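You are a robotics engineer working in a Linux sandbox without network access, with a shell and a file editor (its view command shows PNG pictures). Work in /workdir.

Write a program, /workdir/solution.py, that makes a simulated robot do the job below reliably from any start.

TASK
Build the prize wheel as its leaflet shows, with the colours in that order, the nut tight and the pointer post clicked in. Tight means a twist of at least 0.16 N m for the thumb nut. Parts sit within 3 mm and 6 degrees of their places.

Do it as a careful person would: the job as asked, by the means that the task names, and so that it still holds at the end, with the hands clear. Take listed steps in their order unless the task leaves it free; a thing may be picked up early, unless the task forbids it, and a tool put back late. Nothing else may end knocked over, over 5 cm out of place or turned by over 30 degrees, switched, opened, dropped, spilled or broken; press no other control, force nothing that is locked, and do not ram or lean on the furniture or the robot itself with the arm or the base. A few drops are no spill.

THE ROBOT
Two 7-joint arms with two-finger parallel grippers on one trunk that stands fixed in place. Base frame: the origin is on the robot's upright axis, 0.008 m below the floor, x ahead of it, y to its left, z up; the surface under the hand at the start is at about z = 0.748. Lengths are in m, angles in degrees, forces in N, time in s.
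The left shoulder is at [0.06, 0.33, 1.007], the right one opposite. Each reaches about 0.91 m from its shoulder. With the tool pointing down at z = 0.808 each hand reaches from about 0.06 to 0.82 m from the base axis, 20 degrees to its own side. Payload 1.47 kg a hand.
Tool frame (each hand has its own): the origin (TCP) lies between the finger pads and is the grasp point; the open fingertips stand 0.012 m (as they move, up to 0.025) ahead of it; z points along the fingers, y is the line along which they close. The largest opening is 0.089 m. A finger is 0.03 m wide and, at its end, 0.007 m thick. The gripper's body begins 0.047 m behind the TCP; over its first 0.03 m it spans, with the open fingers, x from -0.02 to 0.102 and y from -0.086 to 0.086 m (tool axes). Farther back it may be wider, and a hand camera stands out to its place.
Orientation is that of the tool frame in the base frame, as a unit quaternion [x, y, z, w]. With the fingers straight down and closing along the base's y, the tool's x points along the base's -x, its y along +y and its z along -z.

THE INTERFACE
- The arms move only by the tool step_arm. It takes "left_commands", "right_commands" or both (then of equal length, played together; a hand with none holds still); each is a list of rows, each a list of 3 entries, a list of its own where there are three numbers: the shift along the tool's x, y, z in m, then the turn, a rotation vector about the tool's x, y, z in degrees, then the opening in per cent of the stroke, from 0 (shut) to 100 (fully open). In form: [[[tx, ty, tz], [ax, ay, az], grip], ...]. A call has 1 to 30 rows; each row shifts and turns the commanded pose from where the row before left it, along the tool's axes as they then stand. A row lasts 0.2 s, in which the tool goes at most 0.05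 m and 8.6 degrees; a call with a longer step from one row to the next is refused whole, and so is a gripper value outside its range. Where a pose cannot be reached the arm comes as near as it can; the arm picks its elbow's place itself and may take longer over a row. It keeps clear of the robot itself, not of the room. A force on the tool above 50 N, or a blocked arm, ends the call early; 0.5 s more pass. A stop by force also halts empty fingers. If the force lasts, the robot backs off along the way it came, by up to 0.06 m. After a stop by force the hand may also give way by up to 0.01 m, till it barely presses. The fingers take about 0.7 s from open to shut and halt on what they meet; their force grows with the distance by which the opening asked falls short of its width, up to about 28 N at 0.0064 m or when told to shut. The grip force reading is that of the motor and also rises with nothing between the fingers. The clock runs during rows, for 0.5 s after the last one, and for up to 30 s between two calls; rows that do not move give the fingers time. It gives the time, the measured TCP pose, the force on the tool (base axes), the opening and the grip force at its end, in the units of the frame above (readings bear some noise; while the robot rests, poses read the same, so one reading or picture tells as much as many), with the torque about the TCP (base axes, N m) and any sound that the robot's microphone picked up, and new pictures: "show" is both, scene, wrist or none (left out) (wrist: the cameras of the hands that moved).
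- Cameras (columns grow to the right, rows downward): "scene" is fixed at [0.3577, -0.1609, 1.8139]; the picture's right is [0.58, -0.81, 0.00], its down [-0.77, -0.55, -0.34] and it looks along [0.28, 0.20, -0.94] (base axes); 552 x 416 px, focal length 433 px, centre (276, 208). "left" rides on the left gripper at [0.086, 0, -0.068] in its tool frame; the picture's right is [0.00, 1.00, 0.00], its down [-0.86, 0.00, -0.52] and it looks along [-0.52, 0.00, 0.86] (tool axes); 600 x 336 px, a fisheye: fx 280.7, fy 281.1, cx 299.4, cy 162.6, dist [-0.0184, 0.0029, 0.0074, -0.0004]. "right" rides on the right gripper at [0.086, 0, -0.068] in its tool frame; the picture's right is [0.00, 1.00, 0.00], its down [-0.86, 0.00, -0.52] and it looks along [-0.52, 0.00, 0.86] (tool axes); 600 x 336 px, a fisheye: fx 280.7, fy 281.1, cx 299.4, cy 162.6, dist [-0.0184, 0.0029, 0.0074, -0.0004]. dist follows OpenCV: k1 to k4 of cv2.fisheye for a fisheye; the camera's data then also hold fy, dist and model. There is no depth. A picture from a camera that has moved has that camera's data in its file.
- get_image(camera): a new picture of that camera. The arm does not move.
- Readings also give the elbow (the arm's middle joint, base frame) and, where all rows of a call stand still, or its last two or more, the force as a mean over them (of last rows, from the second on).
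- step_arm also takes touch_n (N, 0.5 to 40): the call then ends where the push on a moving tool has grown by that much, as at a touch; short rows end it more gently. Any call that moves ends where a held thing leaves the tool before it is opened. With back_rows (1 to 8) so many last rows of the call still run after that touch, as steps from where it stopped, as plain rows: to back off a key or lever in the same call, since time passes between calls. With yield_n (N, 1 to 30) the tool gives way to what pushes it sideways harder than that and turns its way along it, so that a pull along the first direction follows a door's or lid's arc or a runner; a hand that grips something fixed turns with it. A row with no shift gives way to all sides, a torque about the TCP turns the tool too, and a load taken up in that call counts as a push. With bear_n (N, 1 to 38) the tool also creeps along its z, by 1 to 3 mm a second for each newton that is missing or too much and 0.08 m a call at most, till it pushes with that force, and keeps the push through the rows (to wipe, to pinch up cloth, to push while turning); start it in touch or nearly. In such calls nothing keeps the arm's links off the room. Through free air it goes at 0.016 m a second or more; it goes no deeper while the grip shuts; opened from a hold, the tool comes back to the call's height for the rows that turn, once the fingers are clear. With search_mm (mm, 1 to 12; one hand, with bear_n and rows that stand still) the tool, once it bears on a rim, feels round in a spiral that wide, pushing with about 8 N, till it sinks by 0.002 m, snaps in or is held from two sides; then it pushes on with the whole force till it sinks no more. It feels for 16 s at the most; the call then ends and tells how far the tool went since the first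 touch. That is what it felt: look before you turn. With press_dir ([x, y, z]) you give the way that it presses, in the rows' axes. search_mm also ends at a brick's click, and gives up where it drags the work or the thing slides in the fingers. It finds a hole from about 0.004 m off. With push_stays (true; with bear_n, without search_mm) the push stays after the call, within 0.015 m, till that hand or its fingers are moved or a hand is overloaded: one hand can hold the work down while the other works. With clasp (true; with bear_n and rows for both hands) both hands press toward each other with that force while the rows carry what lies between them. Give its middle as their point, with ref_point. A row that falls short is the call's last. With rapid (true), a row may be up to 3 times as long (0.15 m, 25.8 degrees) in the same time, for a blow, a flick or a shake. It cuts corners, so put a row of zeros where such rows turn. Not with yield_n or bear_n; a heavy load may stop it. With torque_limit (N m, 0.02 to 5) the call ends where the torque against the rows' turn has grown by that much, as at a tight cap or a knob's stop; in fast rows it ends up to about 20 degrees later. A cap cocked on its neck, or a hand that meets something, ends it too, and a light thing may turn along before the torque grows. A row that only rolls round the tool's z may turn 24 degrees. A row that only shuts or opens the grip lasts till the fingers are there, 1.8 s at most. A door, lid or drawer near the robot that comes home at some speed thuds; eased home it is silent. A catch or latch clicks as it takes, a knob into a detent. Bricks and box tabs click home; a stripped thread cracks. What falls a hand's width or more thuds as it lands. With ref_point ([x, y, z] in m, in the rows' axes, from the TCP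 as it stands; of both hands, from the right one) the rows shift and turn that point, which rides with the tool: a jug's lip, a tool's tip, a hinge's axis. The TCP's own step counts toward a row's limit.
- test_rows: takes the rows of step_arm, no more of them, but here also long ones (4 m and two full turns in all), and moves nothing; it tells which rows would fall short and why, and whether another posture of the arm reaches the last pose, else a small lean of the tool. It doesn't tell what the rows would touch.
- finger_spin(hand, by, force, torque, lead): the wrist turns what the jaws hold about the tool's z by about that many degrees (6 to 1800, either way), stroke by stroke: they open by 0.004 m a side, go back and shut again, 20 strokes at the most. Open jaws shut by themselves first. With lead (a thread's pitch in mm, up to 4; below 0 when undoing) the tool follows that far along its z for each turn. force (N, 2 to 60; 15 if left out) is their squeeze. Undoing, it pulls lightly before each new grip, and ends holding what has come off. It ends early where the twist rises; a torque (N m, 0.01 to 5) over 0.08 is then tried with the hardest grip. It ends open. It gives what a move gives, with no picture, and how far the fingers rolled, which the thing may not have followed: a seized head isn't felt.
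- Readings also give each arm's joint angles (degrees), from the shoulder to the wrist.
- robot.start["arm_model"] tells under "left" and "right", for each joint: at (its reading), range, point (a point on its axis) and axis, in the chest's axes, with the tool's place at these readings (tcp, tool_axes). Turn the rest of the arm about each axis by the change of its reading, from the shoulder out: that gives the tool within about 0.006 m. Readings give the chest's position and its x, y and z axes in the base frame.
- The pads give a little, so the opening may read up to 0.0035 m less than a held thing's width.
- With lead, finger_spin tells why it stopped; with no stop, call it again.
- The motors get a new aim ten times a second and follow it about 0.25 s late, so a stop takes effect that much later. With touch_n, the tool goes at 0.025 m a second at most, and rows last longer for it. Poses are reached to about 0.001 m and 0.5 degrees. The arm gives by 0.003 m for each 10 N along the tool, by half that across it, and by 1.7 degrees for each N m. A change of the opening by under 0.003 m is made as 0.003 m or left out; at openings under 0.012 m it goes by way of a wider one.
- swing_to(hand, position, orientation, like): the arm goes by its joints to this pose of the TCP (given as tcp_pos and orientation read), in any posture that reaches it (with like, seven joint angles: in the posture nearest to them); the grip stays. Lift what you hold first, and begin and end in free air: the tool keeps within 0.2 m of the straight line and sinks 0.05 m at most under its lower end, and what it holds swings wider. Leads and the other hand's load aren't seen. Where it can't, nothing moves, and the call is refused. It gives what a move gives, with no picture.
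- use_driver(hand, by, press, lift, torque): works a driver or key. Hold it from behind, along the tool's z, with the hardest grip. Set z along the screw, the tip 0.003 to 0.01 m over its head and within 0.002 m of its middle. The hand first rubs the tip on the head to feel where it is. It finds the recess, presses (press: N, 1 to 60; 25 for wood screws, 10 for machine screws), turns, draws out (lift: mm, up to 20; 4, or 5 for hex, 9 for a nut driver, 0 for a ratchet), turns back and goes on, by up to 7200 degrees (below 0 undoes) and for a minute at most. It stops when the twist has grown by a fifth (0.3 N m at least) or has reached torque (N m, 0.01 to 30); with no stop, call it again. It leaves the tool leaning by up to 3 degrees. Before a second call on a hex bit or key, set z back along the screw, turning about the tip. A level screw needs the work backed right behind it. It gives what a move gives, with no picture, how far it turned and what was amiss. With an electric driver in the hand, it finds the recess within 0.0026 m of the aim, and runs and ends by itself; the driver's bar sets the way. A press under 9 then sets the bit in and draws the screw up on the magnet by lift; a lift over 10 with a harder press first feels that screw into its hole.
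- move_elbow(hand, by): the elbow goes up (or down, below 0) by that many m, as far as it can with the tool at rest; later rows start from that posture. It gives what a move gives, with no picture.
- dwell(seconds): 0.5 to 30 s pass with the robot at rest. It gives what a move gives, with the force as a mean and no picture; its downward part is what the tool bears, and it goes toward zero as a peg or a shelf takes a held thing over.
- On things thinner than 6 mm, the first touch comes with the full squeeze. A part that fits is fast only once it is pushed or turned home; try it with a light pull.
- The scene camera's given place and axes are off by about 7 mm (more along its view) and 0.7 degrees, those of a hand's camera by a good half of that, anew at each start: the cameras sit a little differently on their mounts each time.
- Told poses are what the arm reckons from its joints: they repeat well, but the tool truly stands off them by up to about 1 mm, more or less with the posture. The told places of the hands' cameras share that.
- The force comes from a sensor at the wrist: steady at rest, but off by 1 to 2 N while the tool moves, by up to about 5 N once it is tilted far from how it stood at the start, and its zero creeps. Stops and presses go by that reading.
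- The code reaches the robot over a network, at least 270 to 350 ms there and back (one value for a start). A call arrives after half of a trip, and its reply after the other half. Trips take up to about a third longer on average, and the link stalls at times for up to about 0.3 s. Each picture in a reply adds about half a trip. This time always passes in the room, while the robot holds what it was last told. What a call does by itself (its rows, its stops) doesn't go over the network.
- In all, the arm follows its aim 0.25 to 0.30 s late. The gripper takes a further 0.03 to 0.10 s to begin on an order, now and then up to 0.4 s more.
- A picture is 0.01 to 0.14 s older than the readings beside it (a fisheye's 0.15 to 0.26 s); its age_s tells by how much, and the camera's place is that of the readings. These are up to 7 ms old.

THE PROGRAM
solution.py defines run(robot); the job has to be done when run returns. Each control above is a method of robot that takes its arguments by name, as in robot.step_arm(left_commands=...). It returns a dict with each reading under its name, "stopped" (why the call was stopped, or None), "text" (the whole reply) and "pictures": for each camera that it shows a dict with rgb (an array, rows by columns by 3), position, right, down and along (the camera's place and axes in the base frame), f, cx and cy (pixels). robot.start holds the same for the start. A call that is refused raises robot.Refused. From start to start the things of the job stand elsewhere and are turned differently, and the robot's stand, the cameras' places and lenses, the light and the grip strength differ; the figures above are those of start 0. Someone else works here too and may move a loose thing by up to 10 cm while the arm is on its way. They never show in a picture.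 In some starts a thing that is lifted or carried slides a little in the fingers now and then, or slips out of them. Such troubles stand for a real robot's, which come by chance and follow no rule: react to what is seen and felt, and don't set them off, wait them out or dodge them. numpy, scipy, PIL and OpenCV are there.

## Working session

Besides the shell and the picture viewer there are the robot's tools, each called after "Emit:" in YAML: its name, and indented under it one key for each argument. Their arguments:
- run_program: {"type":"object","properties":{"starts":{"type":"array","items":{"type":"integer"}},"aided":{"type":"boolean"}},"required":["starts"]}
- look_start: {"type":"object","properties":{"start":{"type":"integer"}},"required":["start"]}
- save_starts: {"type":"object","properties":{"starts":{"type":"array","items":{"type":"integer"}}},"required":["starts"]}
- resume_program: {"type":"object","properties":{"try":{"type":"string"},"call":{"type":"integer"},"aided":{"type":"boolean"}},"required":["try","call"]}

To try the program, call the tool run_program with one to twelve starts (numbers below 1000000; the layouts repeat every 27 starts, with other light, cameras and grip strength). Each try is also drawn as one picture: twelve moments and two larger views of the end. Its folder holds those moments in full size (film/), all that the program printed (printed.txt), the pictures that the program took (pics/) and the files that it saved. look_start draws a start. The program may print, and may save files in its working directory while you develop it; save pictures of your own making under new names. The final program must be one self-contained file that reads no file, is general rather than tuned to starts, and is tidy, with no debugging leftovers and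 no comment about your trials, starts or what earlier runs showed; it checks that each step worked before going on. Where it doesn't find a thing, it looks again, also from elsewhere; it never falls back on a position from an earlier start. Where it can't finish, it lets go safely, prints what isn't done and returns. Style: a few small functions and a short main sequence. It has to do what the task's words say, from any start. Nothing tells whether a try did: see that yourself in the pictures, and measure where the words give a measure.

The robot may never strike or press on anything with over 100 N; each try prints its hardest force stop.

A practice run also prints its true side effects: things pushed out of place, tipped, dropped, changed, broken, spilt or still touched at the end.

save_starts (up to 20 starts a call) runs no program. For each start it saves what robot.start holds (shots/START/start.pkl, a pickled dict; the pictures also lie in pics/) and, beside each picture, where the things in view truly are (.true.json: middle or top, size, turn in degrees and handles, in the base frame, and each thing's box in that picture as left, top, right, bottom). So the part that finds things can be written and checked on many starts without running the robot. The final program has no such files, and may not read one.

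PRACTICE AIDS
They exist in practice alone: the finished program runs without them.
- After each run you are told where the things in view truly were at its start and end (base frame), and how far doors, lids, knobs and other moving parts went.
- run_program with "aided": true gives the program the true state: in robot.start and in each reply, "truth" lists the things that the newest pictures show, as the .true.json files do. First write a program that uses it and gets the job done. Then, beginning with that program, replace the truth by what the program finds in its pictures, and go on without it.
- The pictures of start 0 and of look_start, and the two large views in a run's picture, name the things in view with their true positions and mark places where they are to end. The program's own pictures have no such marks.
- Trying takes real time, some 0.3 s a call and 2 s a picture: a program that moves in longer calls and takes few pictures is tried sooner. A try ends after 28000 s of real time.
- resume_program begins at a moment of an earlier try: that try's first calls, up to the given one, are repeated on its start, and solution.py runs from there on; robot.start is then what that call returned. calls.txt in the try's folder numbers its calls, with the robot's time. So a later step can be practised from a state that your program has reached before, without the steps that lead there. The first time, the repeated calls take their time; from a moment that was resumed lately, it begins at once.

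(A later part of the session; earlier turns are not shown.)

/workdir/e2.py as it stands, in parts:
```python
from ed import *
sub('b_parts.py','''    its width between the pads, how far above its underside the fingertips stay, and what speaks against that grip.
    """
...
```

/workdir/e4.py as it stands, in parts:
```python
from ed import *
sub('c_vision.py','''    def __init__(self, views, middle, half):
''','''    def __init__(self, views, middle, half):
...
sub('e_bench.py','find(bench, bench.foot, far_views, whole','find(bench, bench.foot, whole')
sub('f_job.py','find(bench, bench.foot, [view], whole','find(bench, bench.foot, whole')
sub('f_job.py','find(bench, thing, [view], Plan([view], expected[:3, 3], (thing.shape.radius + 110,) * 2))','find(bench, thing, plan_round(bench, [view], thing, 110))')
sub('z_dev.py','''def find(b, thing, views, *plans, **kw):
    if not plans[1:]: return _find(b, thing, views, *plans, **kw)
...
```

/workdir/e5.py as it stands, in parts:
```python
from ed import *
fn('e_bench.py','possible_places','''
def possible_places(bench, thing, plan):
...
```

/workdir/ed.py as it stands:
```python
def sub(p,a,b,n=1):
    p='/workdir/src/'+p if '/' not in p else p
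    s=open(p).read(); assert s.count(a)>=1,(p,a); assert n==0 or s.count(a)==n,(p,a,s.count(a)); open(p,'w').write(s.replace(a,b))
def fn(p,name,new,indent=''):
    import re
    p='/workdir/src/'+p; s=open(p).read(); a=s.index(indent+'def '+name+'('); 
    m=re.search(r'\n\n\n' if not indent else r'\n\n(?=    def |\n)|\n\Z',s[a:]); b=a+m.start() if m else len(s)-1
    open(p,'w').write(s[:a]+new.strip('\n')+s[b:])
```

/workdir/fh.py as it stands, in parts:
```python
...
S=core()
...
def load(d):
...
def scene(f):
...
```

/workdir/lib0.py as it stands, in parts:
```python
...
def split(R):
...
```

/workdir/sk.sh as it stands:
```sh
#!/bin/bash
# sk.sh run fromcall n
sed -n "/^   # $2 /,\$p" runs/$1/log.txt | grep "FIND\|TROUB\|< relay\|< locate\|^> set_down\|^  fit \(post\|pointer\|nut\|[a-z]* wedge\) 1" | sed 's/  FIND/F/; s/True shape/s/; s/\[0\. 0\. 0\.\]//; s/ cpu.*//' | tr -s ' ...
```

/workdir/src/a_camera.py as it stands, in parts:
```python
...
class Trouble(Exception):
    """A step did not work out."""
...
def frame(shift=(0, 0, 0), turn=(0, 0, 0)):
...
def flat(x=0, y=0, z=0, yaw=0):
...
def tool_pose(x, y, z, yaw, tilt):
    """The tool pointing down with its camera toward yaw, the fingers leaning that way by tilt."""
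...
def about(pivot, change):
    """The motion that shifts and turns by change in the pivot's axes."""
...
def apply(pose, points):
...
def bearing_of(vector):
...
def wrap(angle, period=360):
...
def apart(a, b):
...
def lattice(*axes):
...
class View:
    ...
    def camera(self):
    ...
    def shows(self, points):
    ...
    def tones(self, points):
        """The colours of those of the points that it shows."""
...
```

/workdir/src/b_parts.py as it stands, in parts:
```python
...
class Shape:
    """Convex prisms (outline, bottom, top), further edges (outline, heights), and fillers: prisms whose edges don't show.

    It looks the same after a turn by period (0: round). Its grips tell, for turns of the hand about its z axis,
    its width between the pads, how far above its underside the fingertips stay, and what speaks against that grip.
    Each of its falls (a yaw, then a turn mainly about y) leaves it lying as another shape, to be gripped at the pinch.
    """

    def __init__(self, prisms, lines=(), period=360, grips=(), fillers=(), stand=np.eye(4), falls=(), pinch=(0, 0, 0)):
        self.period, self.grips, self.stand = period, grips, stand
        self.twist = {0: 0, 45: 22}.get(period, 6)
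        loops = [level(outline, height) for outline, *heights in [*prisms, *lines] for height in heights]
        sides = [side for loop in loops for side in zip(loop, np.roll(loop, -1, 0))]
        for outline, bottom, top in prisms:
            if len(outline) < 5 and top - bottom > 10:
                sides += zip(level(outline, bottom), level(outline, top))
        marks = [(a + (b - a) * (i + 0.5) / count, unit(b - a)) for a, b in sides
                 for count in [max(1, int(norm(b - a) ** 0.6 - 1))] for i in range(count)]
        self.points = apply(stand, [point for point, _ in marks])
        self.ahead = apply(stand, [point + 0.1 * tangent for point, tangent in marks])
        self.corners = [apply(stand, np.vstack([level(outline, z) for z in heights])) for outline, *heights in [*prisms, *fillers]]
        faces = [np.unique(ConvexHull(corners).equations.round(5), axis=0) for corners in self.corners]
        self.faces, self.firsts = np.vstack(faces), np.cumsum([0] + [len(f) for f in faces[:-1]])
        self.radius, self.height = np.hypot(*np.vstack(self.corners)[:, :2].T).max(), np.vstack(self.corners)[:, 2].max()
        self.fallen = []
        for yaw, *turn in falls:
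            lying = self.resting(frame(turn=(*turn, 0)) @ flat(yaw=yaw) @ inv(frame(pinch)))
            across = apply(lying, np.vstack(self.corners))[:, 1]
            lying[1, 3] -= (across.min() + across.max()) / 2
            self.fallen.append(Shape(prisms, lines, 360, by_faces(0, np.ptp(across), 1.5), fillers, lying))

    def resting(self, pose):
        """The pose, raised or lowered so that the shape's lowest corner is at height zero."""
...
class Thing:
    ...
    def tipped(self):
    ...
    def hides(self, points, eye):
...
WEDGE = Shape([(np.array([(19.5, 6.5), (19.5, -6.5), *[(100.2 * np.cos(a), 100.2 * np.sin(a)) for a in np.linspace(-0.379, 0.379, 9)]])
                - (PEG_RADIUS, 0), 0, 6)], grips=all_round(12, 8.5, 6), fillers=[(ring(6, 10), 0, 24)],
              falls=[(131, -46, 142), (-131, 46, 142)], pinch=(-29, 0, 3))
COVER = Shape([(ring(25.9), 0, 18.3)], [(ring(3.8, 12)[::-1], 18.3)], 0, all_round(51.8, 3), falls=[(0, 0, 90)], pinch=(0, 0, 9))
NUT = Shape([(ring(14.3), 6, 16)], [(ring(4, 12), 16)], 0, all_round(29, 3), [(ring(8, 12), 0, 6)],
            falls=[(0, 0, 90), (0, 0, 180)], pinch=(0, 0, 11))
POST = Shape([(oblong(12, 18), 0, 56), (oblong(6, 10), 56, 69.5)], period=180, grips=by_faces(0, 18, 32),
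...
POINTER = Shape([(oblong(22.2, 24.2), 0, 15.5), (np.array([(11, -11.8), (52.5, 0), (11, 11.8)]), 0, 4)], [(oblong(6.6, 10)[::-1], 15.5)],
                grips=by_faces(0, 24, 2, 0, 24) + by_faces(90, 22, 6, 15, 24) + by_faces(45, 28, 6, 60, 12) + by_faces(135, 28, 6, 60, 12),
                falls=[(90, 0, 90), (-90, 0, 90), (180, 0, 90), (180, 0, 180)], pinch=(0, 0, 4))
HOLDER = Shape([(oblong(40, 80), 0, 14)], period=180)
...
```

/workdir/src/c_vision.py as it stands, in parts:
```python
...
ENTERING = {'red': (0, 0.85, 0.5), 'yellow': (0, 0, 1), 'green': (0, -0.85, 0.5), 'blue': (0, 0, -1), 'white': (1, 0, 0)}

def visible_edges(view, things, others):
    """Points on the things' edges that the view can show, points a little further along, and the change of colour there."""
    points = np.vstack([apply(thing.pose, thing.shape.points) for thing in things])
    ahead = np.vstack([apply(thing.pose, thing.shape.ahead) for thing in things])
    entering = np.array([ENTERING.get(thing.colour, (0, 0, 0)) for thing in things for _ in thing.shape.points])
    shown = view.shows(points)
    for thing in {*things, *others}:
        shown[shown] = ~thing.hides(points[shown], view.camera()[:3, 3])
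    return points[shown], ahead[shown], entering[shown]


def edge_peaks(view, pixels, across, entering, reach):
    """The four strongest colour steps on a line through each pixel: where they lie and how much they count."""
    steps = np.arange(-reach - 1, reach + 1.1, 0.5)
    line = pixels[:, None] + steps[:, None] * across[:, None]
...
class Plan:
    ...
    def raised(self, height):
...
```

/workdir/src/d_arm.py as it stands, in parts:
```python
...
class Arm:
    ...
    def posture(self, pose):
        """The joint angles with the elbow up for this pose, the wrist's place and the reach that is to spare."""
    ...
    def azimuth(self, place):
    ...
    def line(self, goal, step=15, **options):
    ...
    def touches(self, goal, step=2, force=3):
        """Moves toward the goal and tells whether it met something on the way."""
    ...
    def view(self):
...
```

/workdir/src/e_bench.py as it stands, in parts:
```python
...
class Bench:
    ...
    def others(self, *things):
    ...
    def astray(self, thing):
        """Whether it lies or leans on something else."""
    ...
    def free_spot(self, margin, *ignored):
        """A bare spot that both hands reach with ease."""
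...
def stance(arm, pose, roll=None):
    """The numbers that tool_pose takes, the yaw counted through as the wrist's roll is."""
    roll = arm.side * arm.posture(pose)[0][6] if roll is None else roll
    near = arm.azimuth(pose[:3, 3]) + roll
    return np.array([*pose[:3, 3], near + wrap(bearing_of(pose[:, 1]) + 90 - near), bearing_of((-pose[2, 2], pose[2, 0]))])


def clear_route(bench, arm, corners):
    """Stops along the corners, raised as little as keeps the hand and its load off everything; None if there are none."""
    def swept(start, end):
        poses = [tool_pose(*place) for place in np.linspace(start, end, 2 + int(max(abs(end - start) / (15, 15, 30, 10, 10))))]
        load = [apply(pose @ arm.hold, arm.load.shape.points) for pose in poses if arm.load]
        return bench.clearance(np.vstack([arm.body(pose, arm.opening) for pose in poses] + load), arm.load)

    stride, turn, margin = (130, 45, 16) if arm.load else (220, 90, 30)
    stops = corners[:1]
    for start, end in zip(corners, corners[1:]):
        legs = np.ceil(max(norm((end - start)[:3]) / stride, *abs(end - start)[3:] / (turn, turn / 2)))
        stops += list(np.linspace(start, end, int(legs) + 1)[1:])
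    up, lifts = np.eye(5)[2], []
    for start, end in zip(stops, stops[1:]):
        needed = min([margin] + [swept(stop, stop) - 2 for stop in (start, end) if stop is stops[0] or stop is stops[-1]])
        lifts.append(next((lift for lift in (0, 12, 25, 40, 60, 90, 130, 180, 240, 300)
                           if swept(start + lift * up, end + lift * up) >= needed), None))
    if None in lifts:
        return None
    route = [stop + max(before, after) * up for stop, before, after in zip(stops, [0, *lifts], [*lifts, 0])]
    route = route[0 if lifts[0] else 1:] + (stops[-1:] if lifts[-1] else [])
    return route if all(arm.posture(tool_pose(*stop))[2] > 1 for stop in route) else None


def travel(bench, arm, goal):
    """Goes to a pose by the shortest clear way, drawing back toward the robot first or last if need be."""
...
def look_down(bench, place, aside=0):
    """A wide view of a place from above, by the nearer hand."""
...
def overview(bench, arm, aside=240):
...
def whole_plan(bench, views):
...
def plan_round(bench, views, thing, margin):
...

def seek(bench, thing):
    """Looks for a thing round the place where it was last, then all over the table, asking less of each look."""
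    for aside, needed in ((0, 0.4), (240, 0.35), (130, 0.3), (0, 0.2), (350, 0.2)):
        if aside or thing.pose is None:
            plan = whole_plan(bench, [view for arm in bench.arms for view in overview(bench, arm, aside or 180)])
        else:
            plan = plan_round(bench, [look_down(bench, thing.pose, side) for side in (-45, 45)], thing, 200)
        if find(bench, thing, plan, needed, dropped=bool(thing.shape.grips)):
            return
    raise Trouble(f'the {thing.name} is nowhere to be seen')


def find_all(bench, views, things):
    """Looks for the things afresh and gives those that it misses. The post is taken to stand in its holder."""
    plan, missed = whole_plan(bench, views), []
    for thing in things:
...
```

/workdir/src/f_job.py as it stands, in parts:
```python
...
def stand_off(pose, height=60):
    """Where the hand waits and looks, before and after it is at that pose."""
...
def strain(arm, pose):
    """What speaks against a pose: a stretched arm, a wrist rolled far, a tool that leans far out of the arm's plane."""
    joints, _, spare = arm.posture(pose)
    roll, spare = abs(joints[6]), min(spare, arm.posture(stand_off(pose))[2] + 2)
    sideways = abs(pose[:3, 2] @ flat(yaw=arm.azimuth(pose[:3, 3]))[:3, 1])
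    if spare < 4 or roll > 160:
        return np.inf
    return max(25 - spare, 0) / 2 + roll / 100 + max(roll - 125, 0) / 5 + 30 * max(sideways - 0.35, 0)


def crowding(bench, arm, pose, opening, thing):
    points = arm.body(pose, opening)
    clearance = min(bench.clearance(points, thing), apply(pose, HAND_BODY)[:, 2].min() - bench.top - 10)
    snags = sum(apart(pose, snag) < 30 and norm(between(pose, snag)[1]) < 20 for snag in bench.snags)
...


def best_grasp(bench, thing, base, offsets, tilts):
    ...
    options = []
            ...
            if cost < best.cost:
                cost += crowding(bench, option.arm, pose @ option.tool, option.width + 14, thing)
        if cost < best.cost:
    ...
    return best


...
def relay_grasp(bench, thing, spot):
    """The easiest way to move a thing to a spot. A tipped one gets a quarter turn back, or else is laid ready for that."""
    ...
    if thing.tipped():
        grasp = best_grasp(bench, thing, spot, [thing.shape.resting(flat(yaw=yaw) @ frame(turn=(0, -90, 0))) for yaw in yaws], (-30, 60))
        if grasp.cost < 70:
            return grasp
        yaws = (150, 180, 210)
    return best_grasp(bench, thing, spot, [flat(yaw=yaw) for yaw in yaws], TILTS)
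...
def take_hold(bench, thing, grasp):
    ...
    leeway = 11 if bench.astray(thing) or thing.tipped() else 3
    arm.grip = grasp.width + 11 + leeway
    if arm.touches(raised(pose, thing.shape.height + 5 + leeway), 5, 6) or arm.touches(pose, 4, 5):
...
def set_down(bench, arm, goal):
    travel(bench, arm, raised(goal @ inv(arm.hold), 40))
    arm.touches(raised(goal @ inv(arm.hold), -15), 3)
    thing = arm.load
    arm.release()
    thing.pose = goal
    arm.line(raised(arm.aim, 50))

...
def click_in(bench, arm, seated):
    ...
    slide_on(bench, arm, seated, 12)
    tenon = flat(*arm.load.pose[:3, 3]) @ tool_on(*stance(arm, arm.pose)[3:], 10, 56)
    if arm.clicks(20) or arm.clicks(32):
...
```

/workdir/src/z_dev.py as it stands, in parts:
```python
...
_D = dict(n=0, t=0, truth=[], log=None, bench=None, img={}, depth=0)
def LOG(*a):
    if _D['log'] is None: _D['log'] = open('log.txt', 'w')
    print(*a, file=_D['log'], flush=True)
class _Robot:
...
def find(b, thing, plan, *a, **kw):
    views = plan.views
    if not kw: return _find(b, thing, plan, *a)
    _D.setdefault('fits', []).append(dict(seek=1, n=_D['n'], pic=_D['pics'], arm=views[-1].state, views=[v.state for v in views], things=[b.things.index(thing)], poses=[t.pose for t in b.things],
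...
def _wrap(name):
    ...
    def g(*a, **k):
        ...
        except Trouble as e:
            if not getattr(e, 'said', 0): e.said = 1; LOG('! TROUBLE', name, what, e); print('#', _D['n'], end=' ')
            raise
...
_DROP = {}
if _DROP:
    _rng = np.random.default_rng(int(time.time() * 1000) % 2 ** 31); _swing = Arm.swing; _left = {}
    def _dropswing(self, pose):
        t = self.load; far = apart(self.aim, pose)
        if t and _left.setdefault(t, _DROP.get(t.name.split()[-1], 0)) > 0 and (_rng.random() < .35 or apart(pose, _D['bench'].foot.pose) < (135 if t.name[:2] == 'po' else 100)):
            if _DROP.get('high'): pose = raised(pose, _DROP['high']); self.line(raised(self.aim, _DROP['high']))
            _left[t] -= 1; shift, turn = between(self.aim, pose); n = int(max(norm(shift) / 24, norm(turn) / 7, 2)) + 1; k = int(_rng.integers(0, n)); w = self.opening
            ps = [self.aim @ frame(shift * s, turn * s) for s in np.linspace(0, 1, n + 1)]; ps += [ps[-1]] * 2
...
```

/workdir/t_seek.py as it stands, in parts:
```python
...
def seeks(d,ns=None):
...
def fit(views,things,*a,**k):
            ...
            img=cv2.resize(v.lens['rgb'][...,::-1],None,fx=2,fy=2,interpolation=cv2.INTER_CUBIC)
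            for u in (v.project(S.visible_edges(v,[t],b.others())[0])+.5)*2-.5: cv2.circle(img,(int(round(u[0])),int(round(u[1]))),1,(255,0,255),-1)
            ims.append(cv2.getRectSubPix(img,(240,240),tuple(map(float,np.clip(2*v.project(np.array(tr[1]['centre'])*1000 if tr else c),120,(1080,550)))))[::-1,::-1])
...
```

View /workdir/v/a.png

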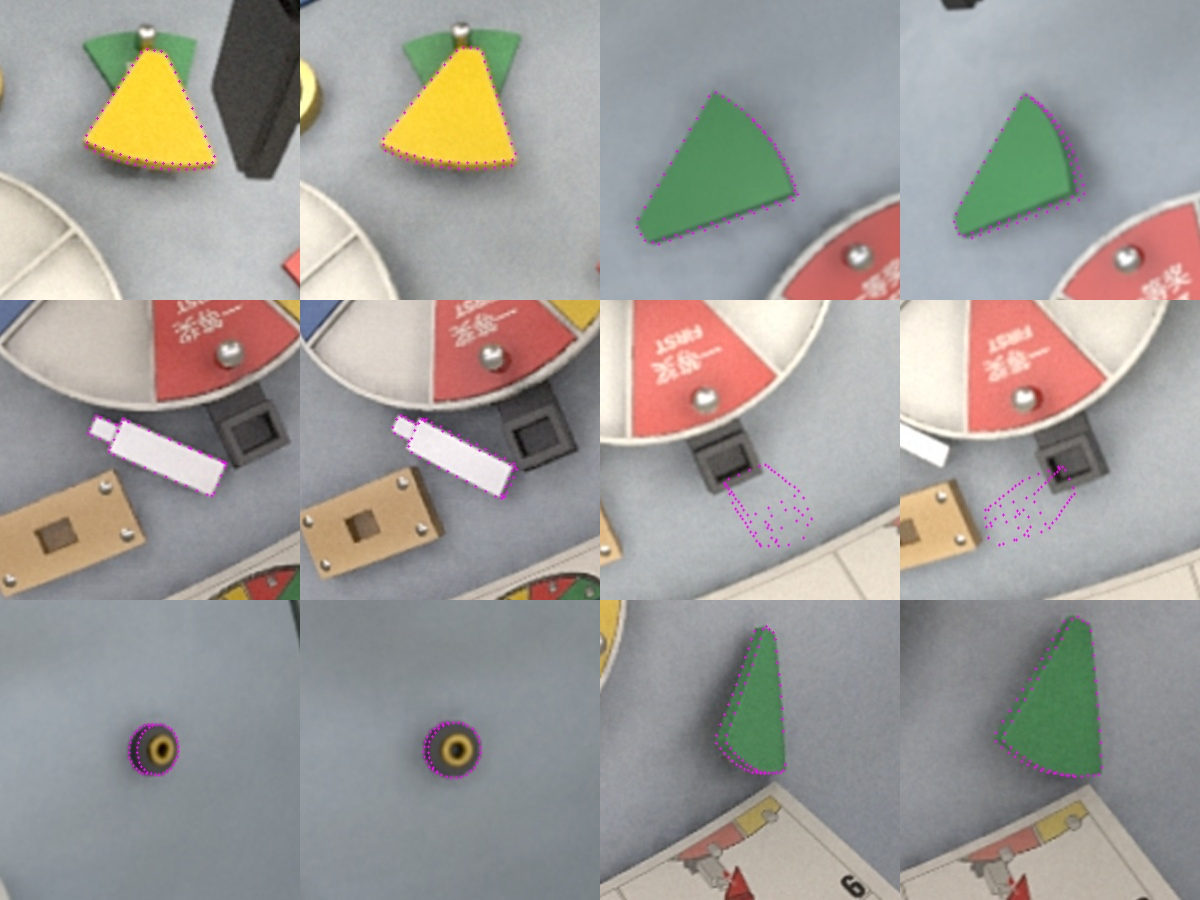

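```bash
cd /workdir && ./sk.sh 028_start9 700 30 | grep "^F\|relay\|TROUB" | sed -n 3,10p | cut -c1-110; grep -B4 -m1 "held up" runs/028_start9/log.txt | cut -c1-260 | head -4; ./sk.sh 028_start9 823 20 | grep "^F\|relay" | cut -c1-100; python - <<'P'
from t_seek import *
up,dn=[],[]
for d in ('028_start3','028_start9','028_start20'):
    L=[l for l in open(f'runs/{d}/log.txt') if 'FIND' in l]; F=[f for f in load('runs/'+d) if f.get('seek')]; nxt=load('runs/'+d)
    for f,b,t,vs in seeks('runs/'+d):
        if t.upright is not S.WEDGE: continue
        l=L[[g['n'] for g in F].index(f['n'])]
        if 'True shape 0' not in l: continue
        g=[g for g in nxt if g['n']>f['n']][0]
        if g.get('seek'): continue
        p=g['poses'][f['things'][0]]; pts=S.apply(p,S.lattice(range(-45,0,2),(-5,0,5),[3]))
        s=[float(v.tones(pts).std(0).max()) for v in vs if v.shows(pts).sum()>20]
        (dn if int(l.split('tilt ')[1].split()[0])>90 else up).append((t.name[0],round(np.mean(s),2)))
print(sorted(up,key=lambda a:a[1])[:8],sorted(dn,key=lambda a:-a[1])[:8],sep='\n')
P
```

```text
F nut s 1 [476. -5.4 0. ] 0 lean 0 err [ 2. -0.4 6.5] -0.1 tilt 90 [(0.6, 1, 18), (0.59, 1, 18), (0.59, 1, 6),
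< relay_grasp nut 4.3 ('right', 0, 0)
F nut s 1 [480.3 0.4 0. ] 150 lean 0 err [-2.7 1.4 6.5] -0.3 tilt 90 [(0.66, 1, 6), (0.61, 1, 0), (0.58, 1, 34
< relay_grasp nut 41.1 ('right', 0, -30)
! TROUBLE set_down right the right arm was held up
F nut s 1 [478.8 -0.3 0. ] 21 lean 0 err [1.8 0.7 6.5] -0.1 tilt 90 [(0.64, 1, 18), (0.64, 1, 18), (0.64, 1, 1
< relay_grasp nut 3.7 ('right', 0, 0)
F nut s 1 [480.3 -0.6 0. ] 150 lean 0 err [-2.7 1.4 6.5] 0.2 tilt 90 [(0.63, 1, 6), (0.63, 1, 0), (0.62, 1, 18
   # 754 1659.0 swing r   [465.   2. 828.] F [-0.2, -0.2, 1.0] Tz 0.03 w 27.6 [ 33  18   5 118   5  38 -55] 
   # 755 1660.7 swing r   [460.3   1.  816.4] F [-0.1, 0.6, 1.0] Tz 0.01 w 27.6 [ 19  15  21 136  24   7 -44] 
   # 756 1663.0 swing r   [454.8   0.3 803.6] F [-0.1, 0.9, 0.8] Tz -0.06 w 27.6 [ 58  22 -11 147  17 -31   1] 
   # 757 1664.5 swing r   [451.  -13.5 765.4] F [-0.5, 1.2, 2.3] Tz -0.07 w 27.6 [ 63  33 -13 146  23 -41   9] ['stops so far: 1, the hardest at 50 N', 'stopped (right hand): the force on the tool passed its limit at 50 N (the readings are from after the stop)
F post s 1 [791.4 -67.2 0. ] -12 lean 0 err [ 2.4 -1.2 0.5] -0.3 tilt 90 [(0.72, 1, 17), (0.72, 1, 1
< relay_grasp post 53.3 ('right', 0, 30)
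F post s 1 [478. 79.3 -0.5] 150 lean 8 err [-5. 1.3 -0. ] -0.5 tilt 90 [(0.73, 1, 16), (0.72, 1, 12)
< relay_grasp post 27.8 ('left', 180, 60)
F post s 0 [479.4 71.9 0. ] 86 lean 0 err [-0.6 -0.1 0.5] -0.2 tilt 0 [(0.59, 0, 0), (0.44, 2, 16), 
< relay_grasp pointer 7.9 ('right', 0, 0)
[('y', np.float64(0.19)), ('g', np.float64(0.26)), ('r', np.float64(0.29)), ('b', np.float64(0.3)), ('y', np.float64(0.3)), ('r', np.float64(0.31)), ('b', np.float64(0.32)), ('r', np.float64(0.33))]
[('y', np.float64(0.12)), ('y', np.float64(0.11)), ('y', np.float64(0.11)), ('y', np.float64(0.11)), ('y', np.float64(0.11)), ('y', np.float64(0.11)), ('y', np.float64(0.11)), ('y', np.float64(0.11))]
```

```bash
cd /workdir && cat > e6.py <<'P'
from ed import *
sub('b_parts.py',"lying = self.resting(frame(turn=(*turn, 0)) @ flat(yaw=yaw) @ inv(frame(pinch)))","lying = self.resting(inv(frame(pinch) @ flat(yaw=yaw) @ frame(turn=(*turn, 0))))")
sub('b_parts.py',"Shape(prisms, lines, 360, by_faces","Shape(prisms, lines, period if 180 in turn else 360, by_faces")
sub('b_parts.py',"Each of its falls (a yaw, then a turn mainly about y) leaves it lying as another shape, to be gripped at the pinch.","Each of its falls (a yaw and the turn about x and y that undoes it) leaves it lying as another shape, gripped at the pinch.")
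sub('b_parts.py','falls=[(131, -46, 142), (-131, 46, 142)]','falls=[(49, -46, 142), (-49, 46, 142)]')
sub('b_parts.py','(180, 0, 90), (180, 0, 180)]','(0, 0, 90), (0, 0, 180)]')
sub('f_job.py','frame(turn=(0, -90, 0))','frame(turn=(0, 90, 0))')
sub('f_job.py','yaws = (150, 180, 210)','yaws = (-30, 0, 30)')
sub('f_job.py',"+ 30 * max(sideways - 0.35, 0)","+ 30 * max(sideways - 0.35, 0) + max(-joints[5], 0) / 3")
sub('f_job.py','''    travel(bench, arm, raised(goal @ inv(arm.hold), 40))
    arm.touches(raised(goal @ inv(arm.hold), -15), 3)
    thing = arm.load
''','''    thing = arm.load
    travel(bench, arm, raised(goal @ inv(arm.hold), 85 if thing.tipped() else 30))
    arm.touches(raised(goal @ inv(arm.hold), -15), 3)
''')
sub('f_job.py','''def crowding(''','''def gape(bench, thing):
    """How much wider than a thing the fingers open to take it."""
    return 7 if thing.tipped() else 22 if bench.astray(thing) else 14


def crowding(''')
sub('f_job.py','option.width + 14, thing','option.width + gape(bench, thing), thing')
sub('f_job.py','grasp.width + 11 + leeway','grasp.width + gape(bench, thing)')
fn('e_bench.py','find','''
def doubt(bench, thing, views):
    """What speaks against the way a dropped thing seems to lie. Only its print tells which side of a wedge is up."""
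    face = apply(thing.pose @ thing.shape.stand, lattice(range(-45, 0, 2), (-5, 0, 5), [3]))
    printed = any(len(tones) > 30 and np.median(tones.std(0)) > 0.09 for tones in (view.tones(face) for view in views))
    return 0.1 * bench.astray(thing) + 0.05 * thing.tipped() + 0.3 * (thing.upright is WEDGE and printed == thing.tipped())


def find(bench, thing, plan, needed=0.2, dropped=False):
    """Looks for a thing in a plan, and tells whether its edges match those in the views as well as needed."""
    trials = [(needed, thing.shape, thing.pose)]
    twins = [other for other in bench.others(thing) if other.upright is thing.upright]
    for thing.shape, thing.pose, spread in (wild_guesses if dropped else guesses)(bench, thing, plan):
        match = fit(plan.views, [thing], spread, () if dropped else bench.others())
        if all(apart(thing.pose, twin.pose) > 10 for twin in twins):
            trials.append((match - (dropped and doubt(bench, thing, plan.views)), thing.shape, thing.pose))
    match, thing.shape, thing.pose = max(trials, key=lambda trial: trial[0])
    return match > needed
''')
fn('e_bench.py','seek','''
def seek(bench, thing):
    """Looks for a thing from two sides where it was last; failing that, where it seems to be in a view of the whole table."""
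    handled = bool(thing.shape.grips)
    for aside, needed in ((0, 0.35), (240, 0.3), (130, 0.25), (350, 0.2)):
        if aside:
            plan = whole_plan(bench, [view for arm in bench.arms for view in overview(bench, arm, aside)])
            if find(bench, thing, plan, dropped=handled) and not handled:
                return
        if thing.pose is not None:
            plan = plan_round(bench, [look_down(bench, thing.pose, side) for side in (-45, 45)], thing, 200)
            if find(bench, thing, plan, needed, dropped=handled):
                return
    raise Trouble(f'the {thing.name} is nowhere to be seen')
''')
sub('z_dev.py',"if not kw: return _find","if not kw.get('dropped'): return _find")
sub('z_dev.py',"print('#', _D['n'], end=' ')","_DROP or print('#', _D['n'], end=' ')")
sub('z_dev.py',"if _DROP:\n","if _DROP:\n    _print = print\n    def print(*a, **k):\n        if not (a[0] == 'Mishap:' and 'slipped' in str(a[1])): _print(_D['n'], *a, **k)\n")
P
python e6.py; python lint.py;  python t_seek.py 028_start3:186 028_start9:528:667 028_start20:454:608 025_start3:452:245:288 026_start9:245; python - <<'P'
from t_seek import *
up,dn=[],[]
for d in ('028_start3','028_start9','028_start20'):
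    L=[l for l in open(f'runs/{d}/log.txt') if 'FIND' in l]; F=[f for f in load('runs/'+d) if f.get('seek')]; nxt=load('runs/'+d)
    for f,b,t,vs in seeks('runs/'+d):
        l=L[[g['n'] for g in F].index(f['n'])]
        if t.upright is not S.WEDGE or 'True shape 0' not in l: continue
        g=[g for g in nxt if g['n']>f['n']][0]
        if g.get('seek'): continue
        p=g['poses'][f['things'][0]]; pts=S.apply(p,S.lattice(range(-45,0,2),(-5,0,5),[3]))
        s=[float(np.median(v.tones(pts).std(0))) for v in vs if v.shows(pts).sum()>30]
        (dn if int(l.split('tilt ')[1].split()[0])>90 else up).append(round(max(s),2))
print(sorted(up)[:8],sorted(dn)[-8:])
P
grep -B6 -m1 "no clear way" runs/028_start20/log.txt | cut -c1-170 | grep -v "^>"
```

```text
unused set()
long [470, 849]
028_start3 186 yellow wedge 0 z 18 lean 9 yaw -27 ('true', 171, 153.0, [0, -11, 16]) [(0.7, 0, 18), (0.7, 0, 16), (0.69, 0, 34)] 8
028_start9 528 green wedge 0 z 14 lean 27 yaw 94 ('true', 149, 268.0, [-6, -1, 12]) [(0.61, 0, 18), (0.61, 0, 16), (0.49, 0, 19)] 8
028_start9 667 nut 2 z 0 lean 180 yaw 0 ('true', 180, 227.0, [0, 0, 0]) [(0.79, 2, 17), (0.79, 2, 6), (0.78, 2, 17)] 2
028_start20 454 green wedge 0 z 16 lean 31 yaw -36 ('true', 149, 137.0, [7, -2, 13]) [(0.63, 0, 16), (0.62, 0, 18), (0.55, 0, 19)] 8
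028_start20 608 post 1 z 0 lean 90 yaw 44 ('true', 90, 224.0, [0, 1, 0]) [(0.77, 1, 16), (0.75, 1, 13), (0.75, 1, 6)] 4
025_start3 245 yellow wedge 0 z 0 lean 0 yaw -109 ('true', 0, 251.0, [-12, -1, 0]) [(0.93, 0, 34), (0.93, 0, 16), (0.93, 0, 16)] 8
025_start3 288 blue wedge 0 z 0 lean 0 yaw -10 ('true', 0, -9.0, [-1, -4, 0]) [(0.67, 0, 16), (0.66, 0, 16), (0.66, 0, 6)] 8
025_start3 452 blue wedge 0 z 18 lean 35 yaw -160 ('true', 35, 208.0, [-3, -14, 0]) [(0.58, 0, 18), (0.58, 0, 16), (0.41, 0, 19)] 8
026_start9 245 yellow wedge 0 z 4 lean 33 yaw 75 ('true', 35, 73.0, [4, -2, -10]) [(0.69, 0, 14), (0.68, 0, 14), (0.66, 0, 14)] 8
[0.15, 0.16, 0.17, 0.2, 0.22, 0.24, 0.24, 0.25] [0.05, 0.05, 0.05, 0.05, 0.05, 0.05, 0.07, 0.07]
< best_grasp green wedge 18.4 ('left', 60, 10) cpu 0.1
< best_grasp green wedge 12.1 ('left', 60, 10) cpu 0.1
< relay_grasp green wedge 12.1 ('left', 60, 10) cpu 0.1
! TROUBLE locate green wedge the left arm has no clear way
```

```bash
cd /workdir && python - <<'P'
from ed import *
fn('c_vision.py','visible_edges','''
def visible_edges(view, things, others):
    """Points on the things' edges that the view can show, points a little further along, and the change of colour there."""
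    eye, edges = view.camera()[:3, 3], []
    for thing in things:
        points = apply(thing.pose, thing.shape.points)
        side = np.sign((eye - points) @ (thing.pose @ thing.shape.stand)[:3, 2])
        edges.append((points, apply(thing.pose, thing.shape.ahead), np.outer(side, ENTERING.get(thing.colour, (0, 0, 0)))))
    points, ahead, entering = map(np.vstack, zip(*edges))
    shown = view.shows(points)
    for thing in {*things, *others}:
        shown[shown] = ~thing.hides(points[shown], eye)
    return points[shown], ahead[shown], entering[shown]
''')
sub('e_bench.py','> 0.09 for','> 0.1 for')
P
python t_seek.py 028_start3:186 028_start9:528 028_start20:454 025_start3:452 026_start9:245; python - <<'P'
from t_seek import *
F=load('runs/028_start20'); f=[f for f in F if f.get('seek') and f['n']==454][0]; g=[g for g in F if g['n']>454][0]
b,a,v=scene(dict(f,poses=g['poses'])); b.axes,b.half_width=f['axes'],f['hw']; t=b.things[f['things'][0]]
gr=S.relay_grasp(b,t,S.flat(*b.free_spot(t.shape.radius+25,t))); goal=S.stand_off(t.pose@gr.tool)
s,e=S.stance(a,a.pose),S.stance(a,goal); print(s,e,a.posture(goal)[2],a.posture(S.tool_pose(*e))[2],goal[:3,:3])
P
```

```text
028_start3 186 yellow wedge 1 z 3 lean 171 yaw 71 ('true', 171, 153.0, [0, -11, 4]) [(0.71, 1, 16), (0.71, 1, 7), (0.7, 1, 6)] 8
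028_start9 528 green wedge 1 z 0 lean 149 yaw -174 ('true', 149, 268.0, [-6, -2, 14]) [(0.61, 2, 19), (0.61, 1, 6), (0.61, 0, 18)] 8
028_start20 454 green wedge 1 z 0 lean 149 yaw 56 ('true', 149, 137.0, [6, -3, 15]) [(0.64, 1, 10), (0.64, 1, 7), (0.63, 1, 16)] 8
025_start3 452 blue wedge 0 z 18 lean 35 yaw -160 ('true', 35, 208.0, [-3, -14, 0]) [(0.59, 2, 11), (0.58, 2, 6), (0.58, 0, 18)] 8
026_start9 245 yellow wedge 0 z 4 lean 33 yaw 75 ('true', 35, 73.0, [4, -2, -10]) [(0.69, 0, 14), (0.68, 0, 14), (0.67, 1, 27)] 8
[639.11 158.68 933.   -20.65  21.8 ] [744.17 220.95 862.23  24.99 -10.05] 39.06011980677113 -13.979858145314893 [[ 0.92  0.39  0.01]
 [ 0.35 -0.83 -0.44]
 [-0.16  0.41 -0.9 ]]
```

```bash
cd /workdir && python - <<'P'
from ed import *
fn('a_camera.py','tool_pose','''
def tool_pose(x, y, z, yaw, tilt, cant=0):
    """The tool pointing down with its camera toward yaw, the fingers leaning that way by tilt and sideways by cant."""
    return flat(x, y, z, yaw) @ frame(turn=(180 + cant, 0, 0)) @ frame(turn=(0, tilt, 0))
''')
sub('e_bench.py','''    return np.array([*pose[:3, 3], near + wrap(bearing_of(pose[:, 1]) + 90 - near), bearing_of((-pose[2, 2], pose[2, 0]))])
''','''    yaw = near + wrap(bearing_of(pose[:, 1]) + 90 - near)
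    return np.array([*pose[:3, 3], yaw, bearing_of((-pose[2, 2], pose[2, 0])), -np.degrees(np.arcsin(pose[2, 1]))])
''')
sub('e_bench.py','np.eye(5)','np.eye(6)',2)
sub('e_bench.py','(15, 15, 30, 10, 10)','(15, 15, 30, 10, 10, 10)')
sub('e_bench.py','*abs(end - start)[3:] / (turn, turn / 2)','*abs(end - start)[3:] * (1, 2, 2) / turn')
sub('f_job.py','stance(arm, arm.pose)[3:]','stance(arm, arm.pose)[3:5]')
sub('z_dev.py',"            _left[t] -= 1; shift","""            if _DROP.get('flip') and t.upright in (WEDGE, POINTER, NUT):
                pose = raised(self.aim, _D['bench'].top + 62 - t.pose[2, 3]); self.line(pose); a = _rng.uniform(-50, 50) + self.azimuth(pose[:3, 3])
                pose = about(flat(*pose[:3, 3], a), (0, 0, 0, 0, -_rng.uniform(40, 55) + bearing_of((-pose[2, 2], pose[2, 0])), 0)) @ pose; self.line(pose)
            _left[t] -= 1; shift""")
P
python lint.py; python plan2.py 16 20
DROP="wedge=1,nut=1,post=1,pointer=2,flip=1,skip=1" ./mk.sh
```

```text
unused set()
long [473, 853]
16 732 gre:25l-10 poi*:97r40 [ 51  27   0 138   0 -13  58]
20 732 blu:35l30 poi*:41r10 [ 38  17   0 136   0  16  -6]
1402 lines
```

Emit:
run_program:
  starts: [9,20]
  aided: true

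```text
start 9: the program ran to its end; ended at 4332 s after 1661 calls; force stops 0; side effects: none; picture: runs/029_start9/film.png
truly, at the start (base frame, m): spindle foot middle [0.659, -0.02, 0.772], turned -91.0 degrees; thrust bearing middle [0.759, 0.092, 0.742], turned 78.0 degrees; ribbed disc middle [0.461, -0.261, 0.751], turned 141.0 degrees; red prize wedge middle [0.675, 0.249, 0.75], turned 45.0 degrees; yellow prize wedge middle [0.564, 0.291, 0.75], turned -91.0 degrees; blue prize wedge middle [0.468, 0.074, 0.75], turned -96.0 degrees; green prize wedge middle [0.638, 0.42, 0.75], turned 24.0 degrees; red prize wedge middle [0.662, 0.121, 0.75], turned -87.0 degrees; yellow prize wedge middle [0.393, 0.253, 0.75], turned 78.0 degrees; blue prize wedge middle [0.416, 0.394, 0.75], turned 111.0 degrees; green prize wedge middle [0.541, 0.19, 0.75], turned 102.0 degrees; hub cover middle [0.777, 0.162, 0.746], turned 94.0 degrees; red pointer middle [0.777, -0.329, 0.745], turned 108.0 degrees; thumb nut middle [0.775, 0.283, 0.745], turned 161.0 degrees; pointer post middle [0.762, -0.131, 0.776], turned -91.0 degrees; red plug middle [0.473, 0.573, 0.744], turned 179.0 degrees
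truly, at the end (base frame, m): spindle foot middle [0.659, -0.02, 0.772], turned -91.0 degrees; ribbed disc middle [0.629, -0.019, 0.777], turned 132.0 degrees; red prize wedge middle [0.569, -0.016, 0.781], turned 87.0 degrees; yellow prize wedge middle [0.674, 0.021, 0.781], turned -48.0 degrees; blue prize wedge middle [0.525, 0.078, 0.75], turned -125.0 degrees; green prize wedge middle [0.669, -0.066, 0.781], turned -138.0 degrees; red prize wedge middle [0.69, -0.023, 0.781], turned -93.0 degrees; yellow prize wedge middle [0.583, -0.06, 0.781], turned 132.0 degrees; blue prize wedge middle [0.383, 0.377, 0.75], turned 115.0 degrees; green prize wedge middle [0.589, 0.025, 0.781], turned 42.0 degrees; hub cover middle [0.629, -0.019, 0.785], turned 90.0 degrees; red pointer middle [0.846, -0.44, 0.745], turned -158.0 degrees; thumb nut middle [0.628, -0.02, 0.803], turned -6.0 degrees; pointer post middle [0.755, -0.021, 0.78], turned 89.0 degrees; blue plug middle [0.385, 0.57, 0.743], turned 179.0 degrees; red plug middle [0.473, 0.573, 0.744], turned 179.0 degrees
253 Mishap: the hand met something above the blue wedge
277 Mishap: the hand met something above the blue wedge
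301 Mishap: the hand met something above the blue wedge
324 Mishap: the hand met something above the blue wedge
348 Mishap: the hand met something above the blue wedge
371 Mishap: the hand met something above the blue wedge
371 SKIP blue wedge
630 Mishap: the hand met something above the blue wedge
649 Mishap: the hand met something above the blue wedge
682 Mishap: the hand met something above the blue wedge
719 Mishap: the blue wedge could not be taken
755 Mishap: the blue wedge could not be taken
791 Mishap: the blue wedge could not be taken
827 Mishap: the blue wedge could not be taken
827 SKIP blue wedge
1050 Mishap: the fingers missed the blue wedge
1069 Mishap: the fingers missed the blue wedge
1088 Mishap: the fingers missed the blue wedge
1107 Mishap: the fingers missed the blue wedge
1167 Mishap: the fingers missed the post
1262 Mishap: the fingers missed the pointer
1343 Mishap: the pointer is nowhere to be seen
1421 Mishap: the pointer is nowhere to be seen
1499 Mishap: the pointer is nowhere to be seen
1577 Mishap: the pointer is nowhere to be seen
1655 Mishap: the pointer is nowhere to be seen
1655 SKIP pointer
1658 Not done: the colours are not as in the leaflet. Still loose: blue wedge, blue wedge, pointer.
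1661 calls 1661 cpu 1221

start 20: the program ran to its end; ended at 2242 s after 896 calls; force stops 0; side effects: none; picture: runs/029_start20/film.png
truly, at the start (base frame, m): spindle foot middle [0.622, 0.056, 0.768], turned -88.0 degrees; thrust bearing middle [0.719, 0.216, 0.738], turned 107.0 degrees; ribbed disc middle [0.538, -0.198, 0.746], turned -16.0 degrees; red prize wedge middle [0.63, 0.286, 0.745], turned 92.0 degrees; yellow prize wedge middle [0.325, 0.311, 0.745], turned -175.0 degrees; blue prize wedge middle [0.821, 0.39, 0.745], turned -91.0 degrees; green prize wedge middle [0.663, 0.452, 0.745], turned 99.0 degrees; red prize wedge middle [0.613, 0.19, 0.745], turned -91.0 degrees; yellow prize wedge middle [0.464, 0.423, 0.745], turned -143.0 degrees; blue prize wedge middle [0.629, 0.366, 0.745], turned -88.0 degrees; green prize wedge middle [0.451, 0.27, 0.745], turned 94.0 degrees; hub cover middle [0.438, 0.162, 0.742], turned 26.0 degrees; red pointer middle [0.81, -0.297, 0.741], turned 12.0 degrees; thumb nut middle [0.458, 0.061, 0.741], turned -93.0 degrees; pointer post middle [0.73, -0.051, 0.771], turned -88.0 degrees
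truly, at the end (base frame, m): spindle foot middle [0.62, 0.056, 0.768], turned -89.0 degrees; ribbed disc middle [0.589, 0.056, 0.772], turned 1.0 degrees; red prize wedge middle [0.528, 0.055, 0.776], turned 91.0 degrees; yellow prize wedge middle [0.632, 0.099, 0.776], turned -45.0 degrees; blue prize wedge middle [0.59, -0.004, 0.776], turned -179.0 degrees; green prize wedge middle [0.633, 0.014, 0.776], turned -135.0 degrees; red prize wedge middle [0.65, 0.056, 0.776], turned -89.0 degrees; yellow prize wedge middle [0.546, 0.013, 0.776], turned 136.0 degrees; blue prize wedge middle [0.589, 0.117, 0.776], turned 1.0 degrees; green prize wedge middle [0.546, 0.098, 0.776], turned 45.0 degrees; hub cover middle [0.589, 0.056, 0.781], turned 27.0 degrees; red pointer middle [0.636, -0.086, 0.745], turned 96.0 degrees; thumb nut middle [0.589, 0.055, 0.799], turned 5.0 degrees; pointer post middle [0.746, 0.003, 0.739], turned -85.0 degrees; blue plug middle [0.325, 0.635, 0.739], turned -178.0 degrees; red plug middle [0.413, 0.642, 0.739], turned -178.0 degrees
585 Mishap: the hand met something above the post
598 Mishap: the hand met something above the post
611 Mishap: the hand met something above the post
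631 Mishap: the fingers missed the post
657 Mishap: the fingers missed the post
683 Mishap: the fingers missed the post
683 SKIP post
812 Mishap: the hand met something above the pointer
835 Mishap: the hand met something above the pointer
858 Mishap: the hand met something above the pointer
887 Mishap: the hand met something above the pointer
887 SKIP pointer
896 calls 896 cpu 359
```

```bash
cd /workdir; cat > sq.py <<'P'
import sys,re
# compact per-part story of a log
out=[];n=0
for l in open(f'runs/{sys.argv[1]}/log.txt'):
    m=re.match(r'   # (\d+)',l)
    if m: n=m[1]
    if l.startswith('> assemble'): out.append([l.split()[2]])
    elif 'FIND' in l and out:
        m=re.search(r'(True|False) shape (\d) \[ *(\S+) +(\S+) +(\S+?) *\] (\S+) lean (\d+).*?tilt (\d+) \[(\((\S+),)?',l)
        if m: out[-1].append(f"#{n}{'s' if m[1]=='True' else 'NO'}{m[2]}z{float(m[5]):.0f}l{m[7]}/t{m[8]}")
    elif l.startswith('< relay'): m=re.search(r"(\d+)\.\d \('(.)\w+', \S+ (\S+)\)",l); m and out[-1].append(f'{m[2]}{m[3]}c{m[1]}')
    elif 'TROUBLE' in l and out: out[-1].append('!'+l.split()[2][:4])
for o in out:
    if len(o)>3: print(*o[:int(sys.argv[2])])
P
python sq.py 029_start9 11; echo; python sq.py 029_start20 11
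```

```text
(no output)
```

```bash
cd /workdir && ls -la runs/029_start9/log.txt runs/029_start20/log.txt; grep -c "" runs/029_start9/log.txt; grep -m3 "FIND\|assemble" runs/029_start9/log.txt | cut -c1-150; cat sq.py | head -5
```

```text
-rw-r--r-- 1 agent agent 160180 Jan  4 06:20 runs/029_start20/log.txt
-rw-r--r-- 1 agent agent 285211 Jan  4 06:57 runs/029_start9/log.txt
3146
67 > assemble bearing foot
89 > assemble disc foot
110 > assemble red wedge disc
import sys,re
# compact per-part story of a log
out=[];n=0
for l in open(f'runs/{sys.argv[1]}/log.txt'):
    m=re.match(r'   # (\d+)',l)
```

```bash
cd /workdir && sed -i 's/^[0-9]* //' runs/029_start*/log.txt && sed -i "s/    print(\*a, file=_D\['log'\], flush=True)/    __import__('builtins').print(*a, file=_D['log'], flush=True)/" src/z_dev.py && python sq.py 029_start9 10; echo; python sq.py 029_start20 10; python - <<'P'
import cv2,glob,numpy as np
ims=[]
for d,n in (('9',240),('9',618),('9',1035),('9',1245),('20',575),('20',800)):
    f=sorted((int(p.split('_')[-1][:-4]),p) for p in glob.glob(f'runs/029_start{d}/seek_*')); f=[p for k,p in f if k>n][0]; print(f[-7:-4],end=' '); ims.append(cv2.imread(f))
cv2.imwrite('v/a.png',np.vstack([np.hstack(ims[i:i+2]) for i in (0,2,4)]))
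P
```

```text
blue !brin #248s0z0l0/t0 !take #272s0z0l0/t0 !take #296s0z0l0/t0 !take #320s0z0l0/t0 !take
green !brin #410s0z0l0/t0 !brin #438s0z0l0/t0
red !brin #490s0z0l0/t0 !lift #515s0z0l0/t0
yellow !brin #558s0z0l0/t0 !brin #593s0z6l28/t32 l0c3
blue r0c29 !take #645s0z0l0/t0 l0c30 !take #668s0z0l0/t0 l0c31 r0c30 !take
green l-10c10 !set_ #868s0z0l0/t0
nut !brin #941s2z0l0/t44 l60c48 #964s1z0l0/t90 r-30c48 #987s0z0l0/t0 !take !take !take
post !brin #1137s2z19l29/t62 r10c16 #1160s2z35l25/t90 l10c82 !take #1182s2z0l0/t90 r60c42 #1204s0z0l0/t0
pointer r0c7 !set_ #1256s0z-0l8/t180 r0c4 !take #1273NO0z-0l8/t180 #1289s0z19l9/t180 #1296NO0z19l9/t180 #1313s0z6l12/t180

post !brin #581s1z0l0/t90 l30c63 !take #594s1z0l0/t90 l30c81 !take #607s1z0l0/t90 l30c123
pointer r10c40 !set_ #723s0z1l15/t180 r0c16 !lift #748s4z0l0/t180 r-30c57 !set_ #784NO4z70l41/t90
248 645 137 256 581 808 
```

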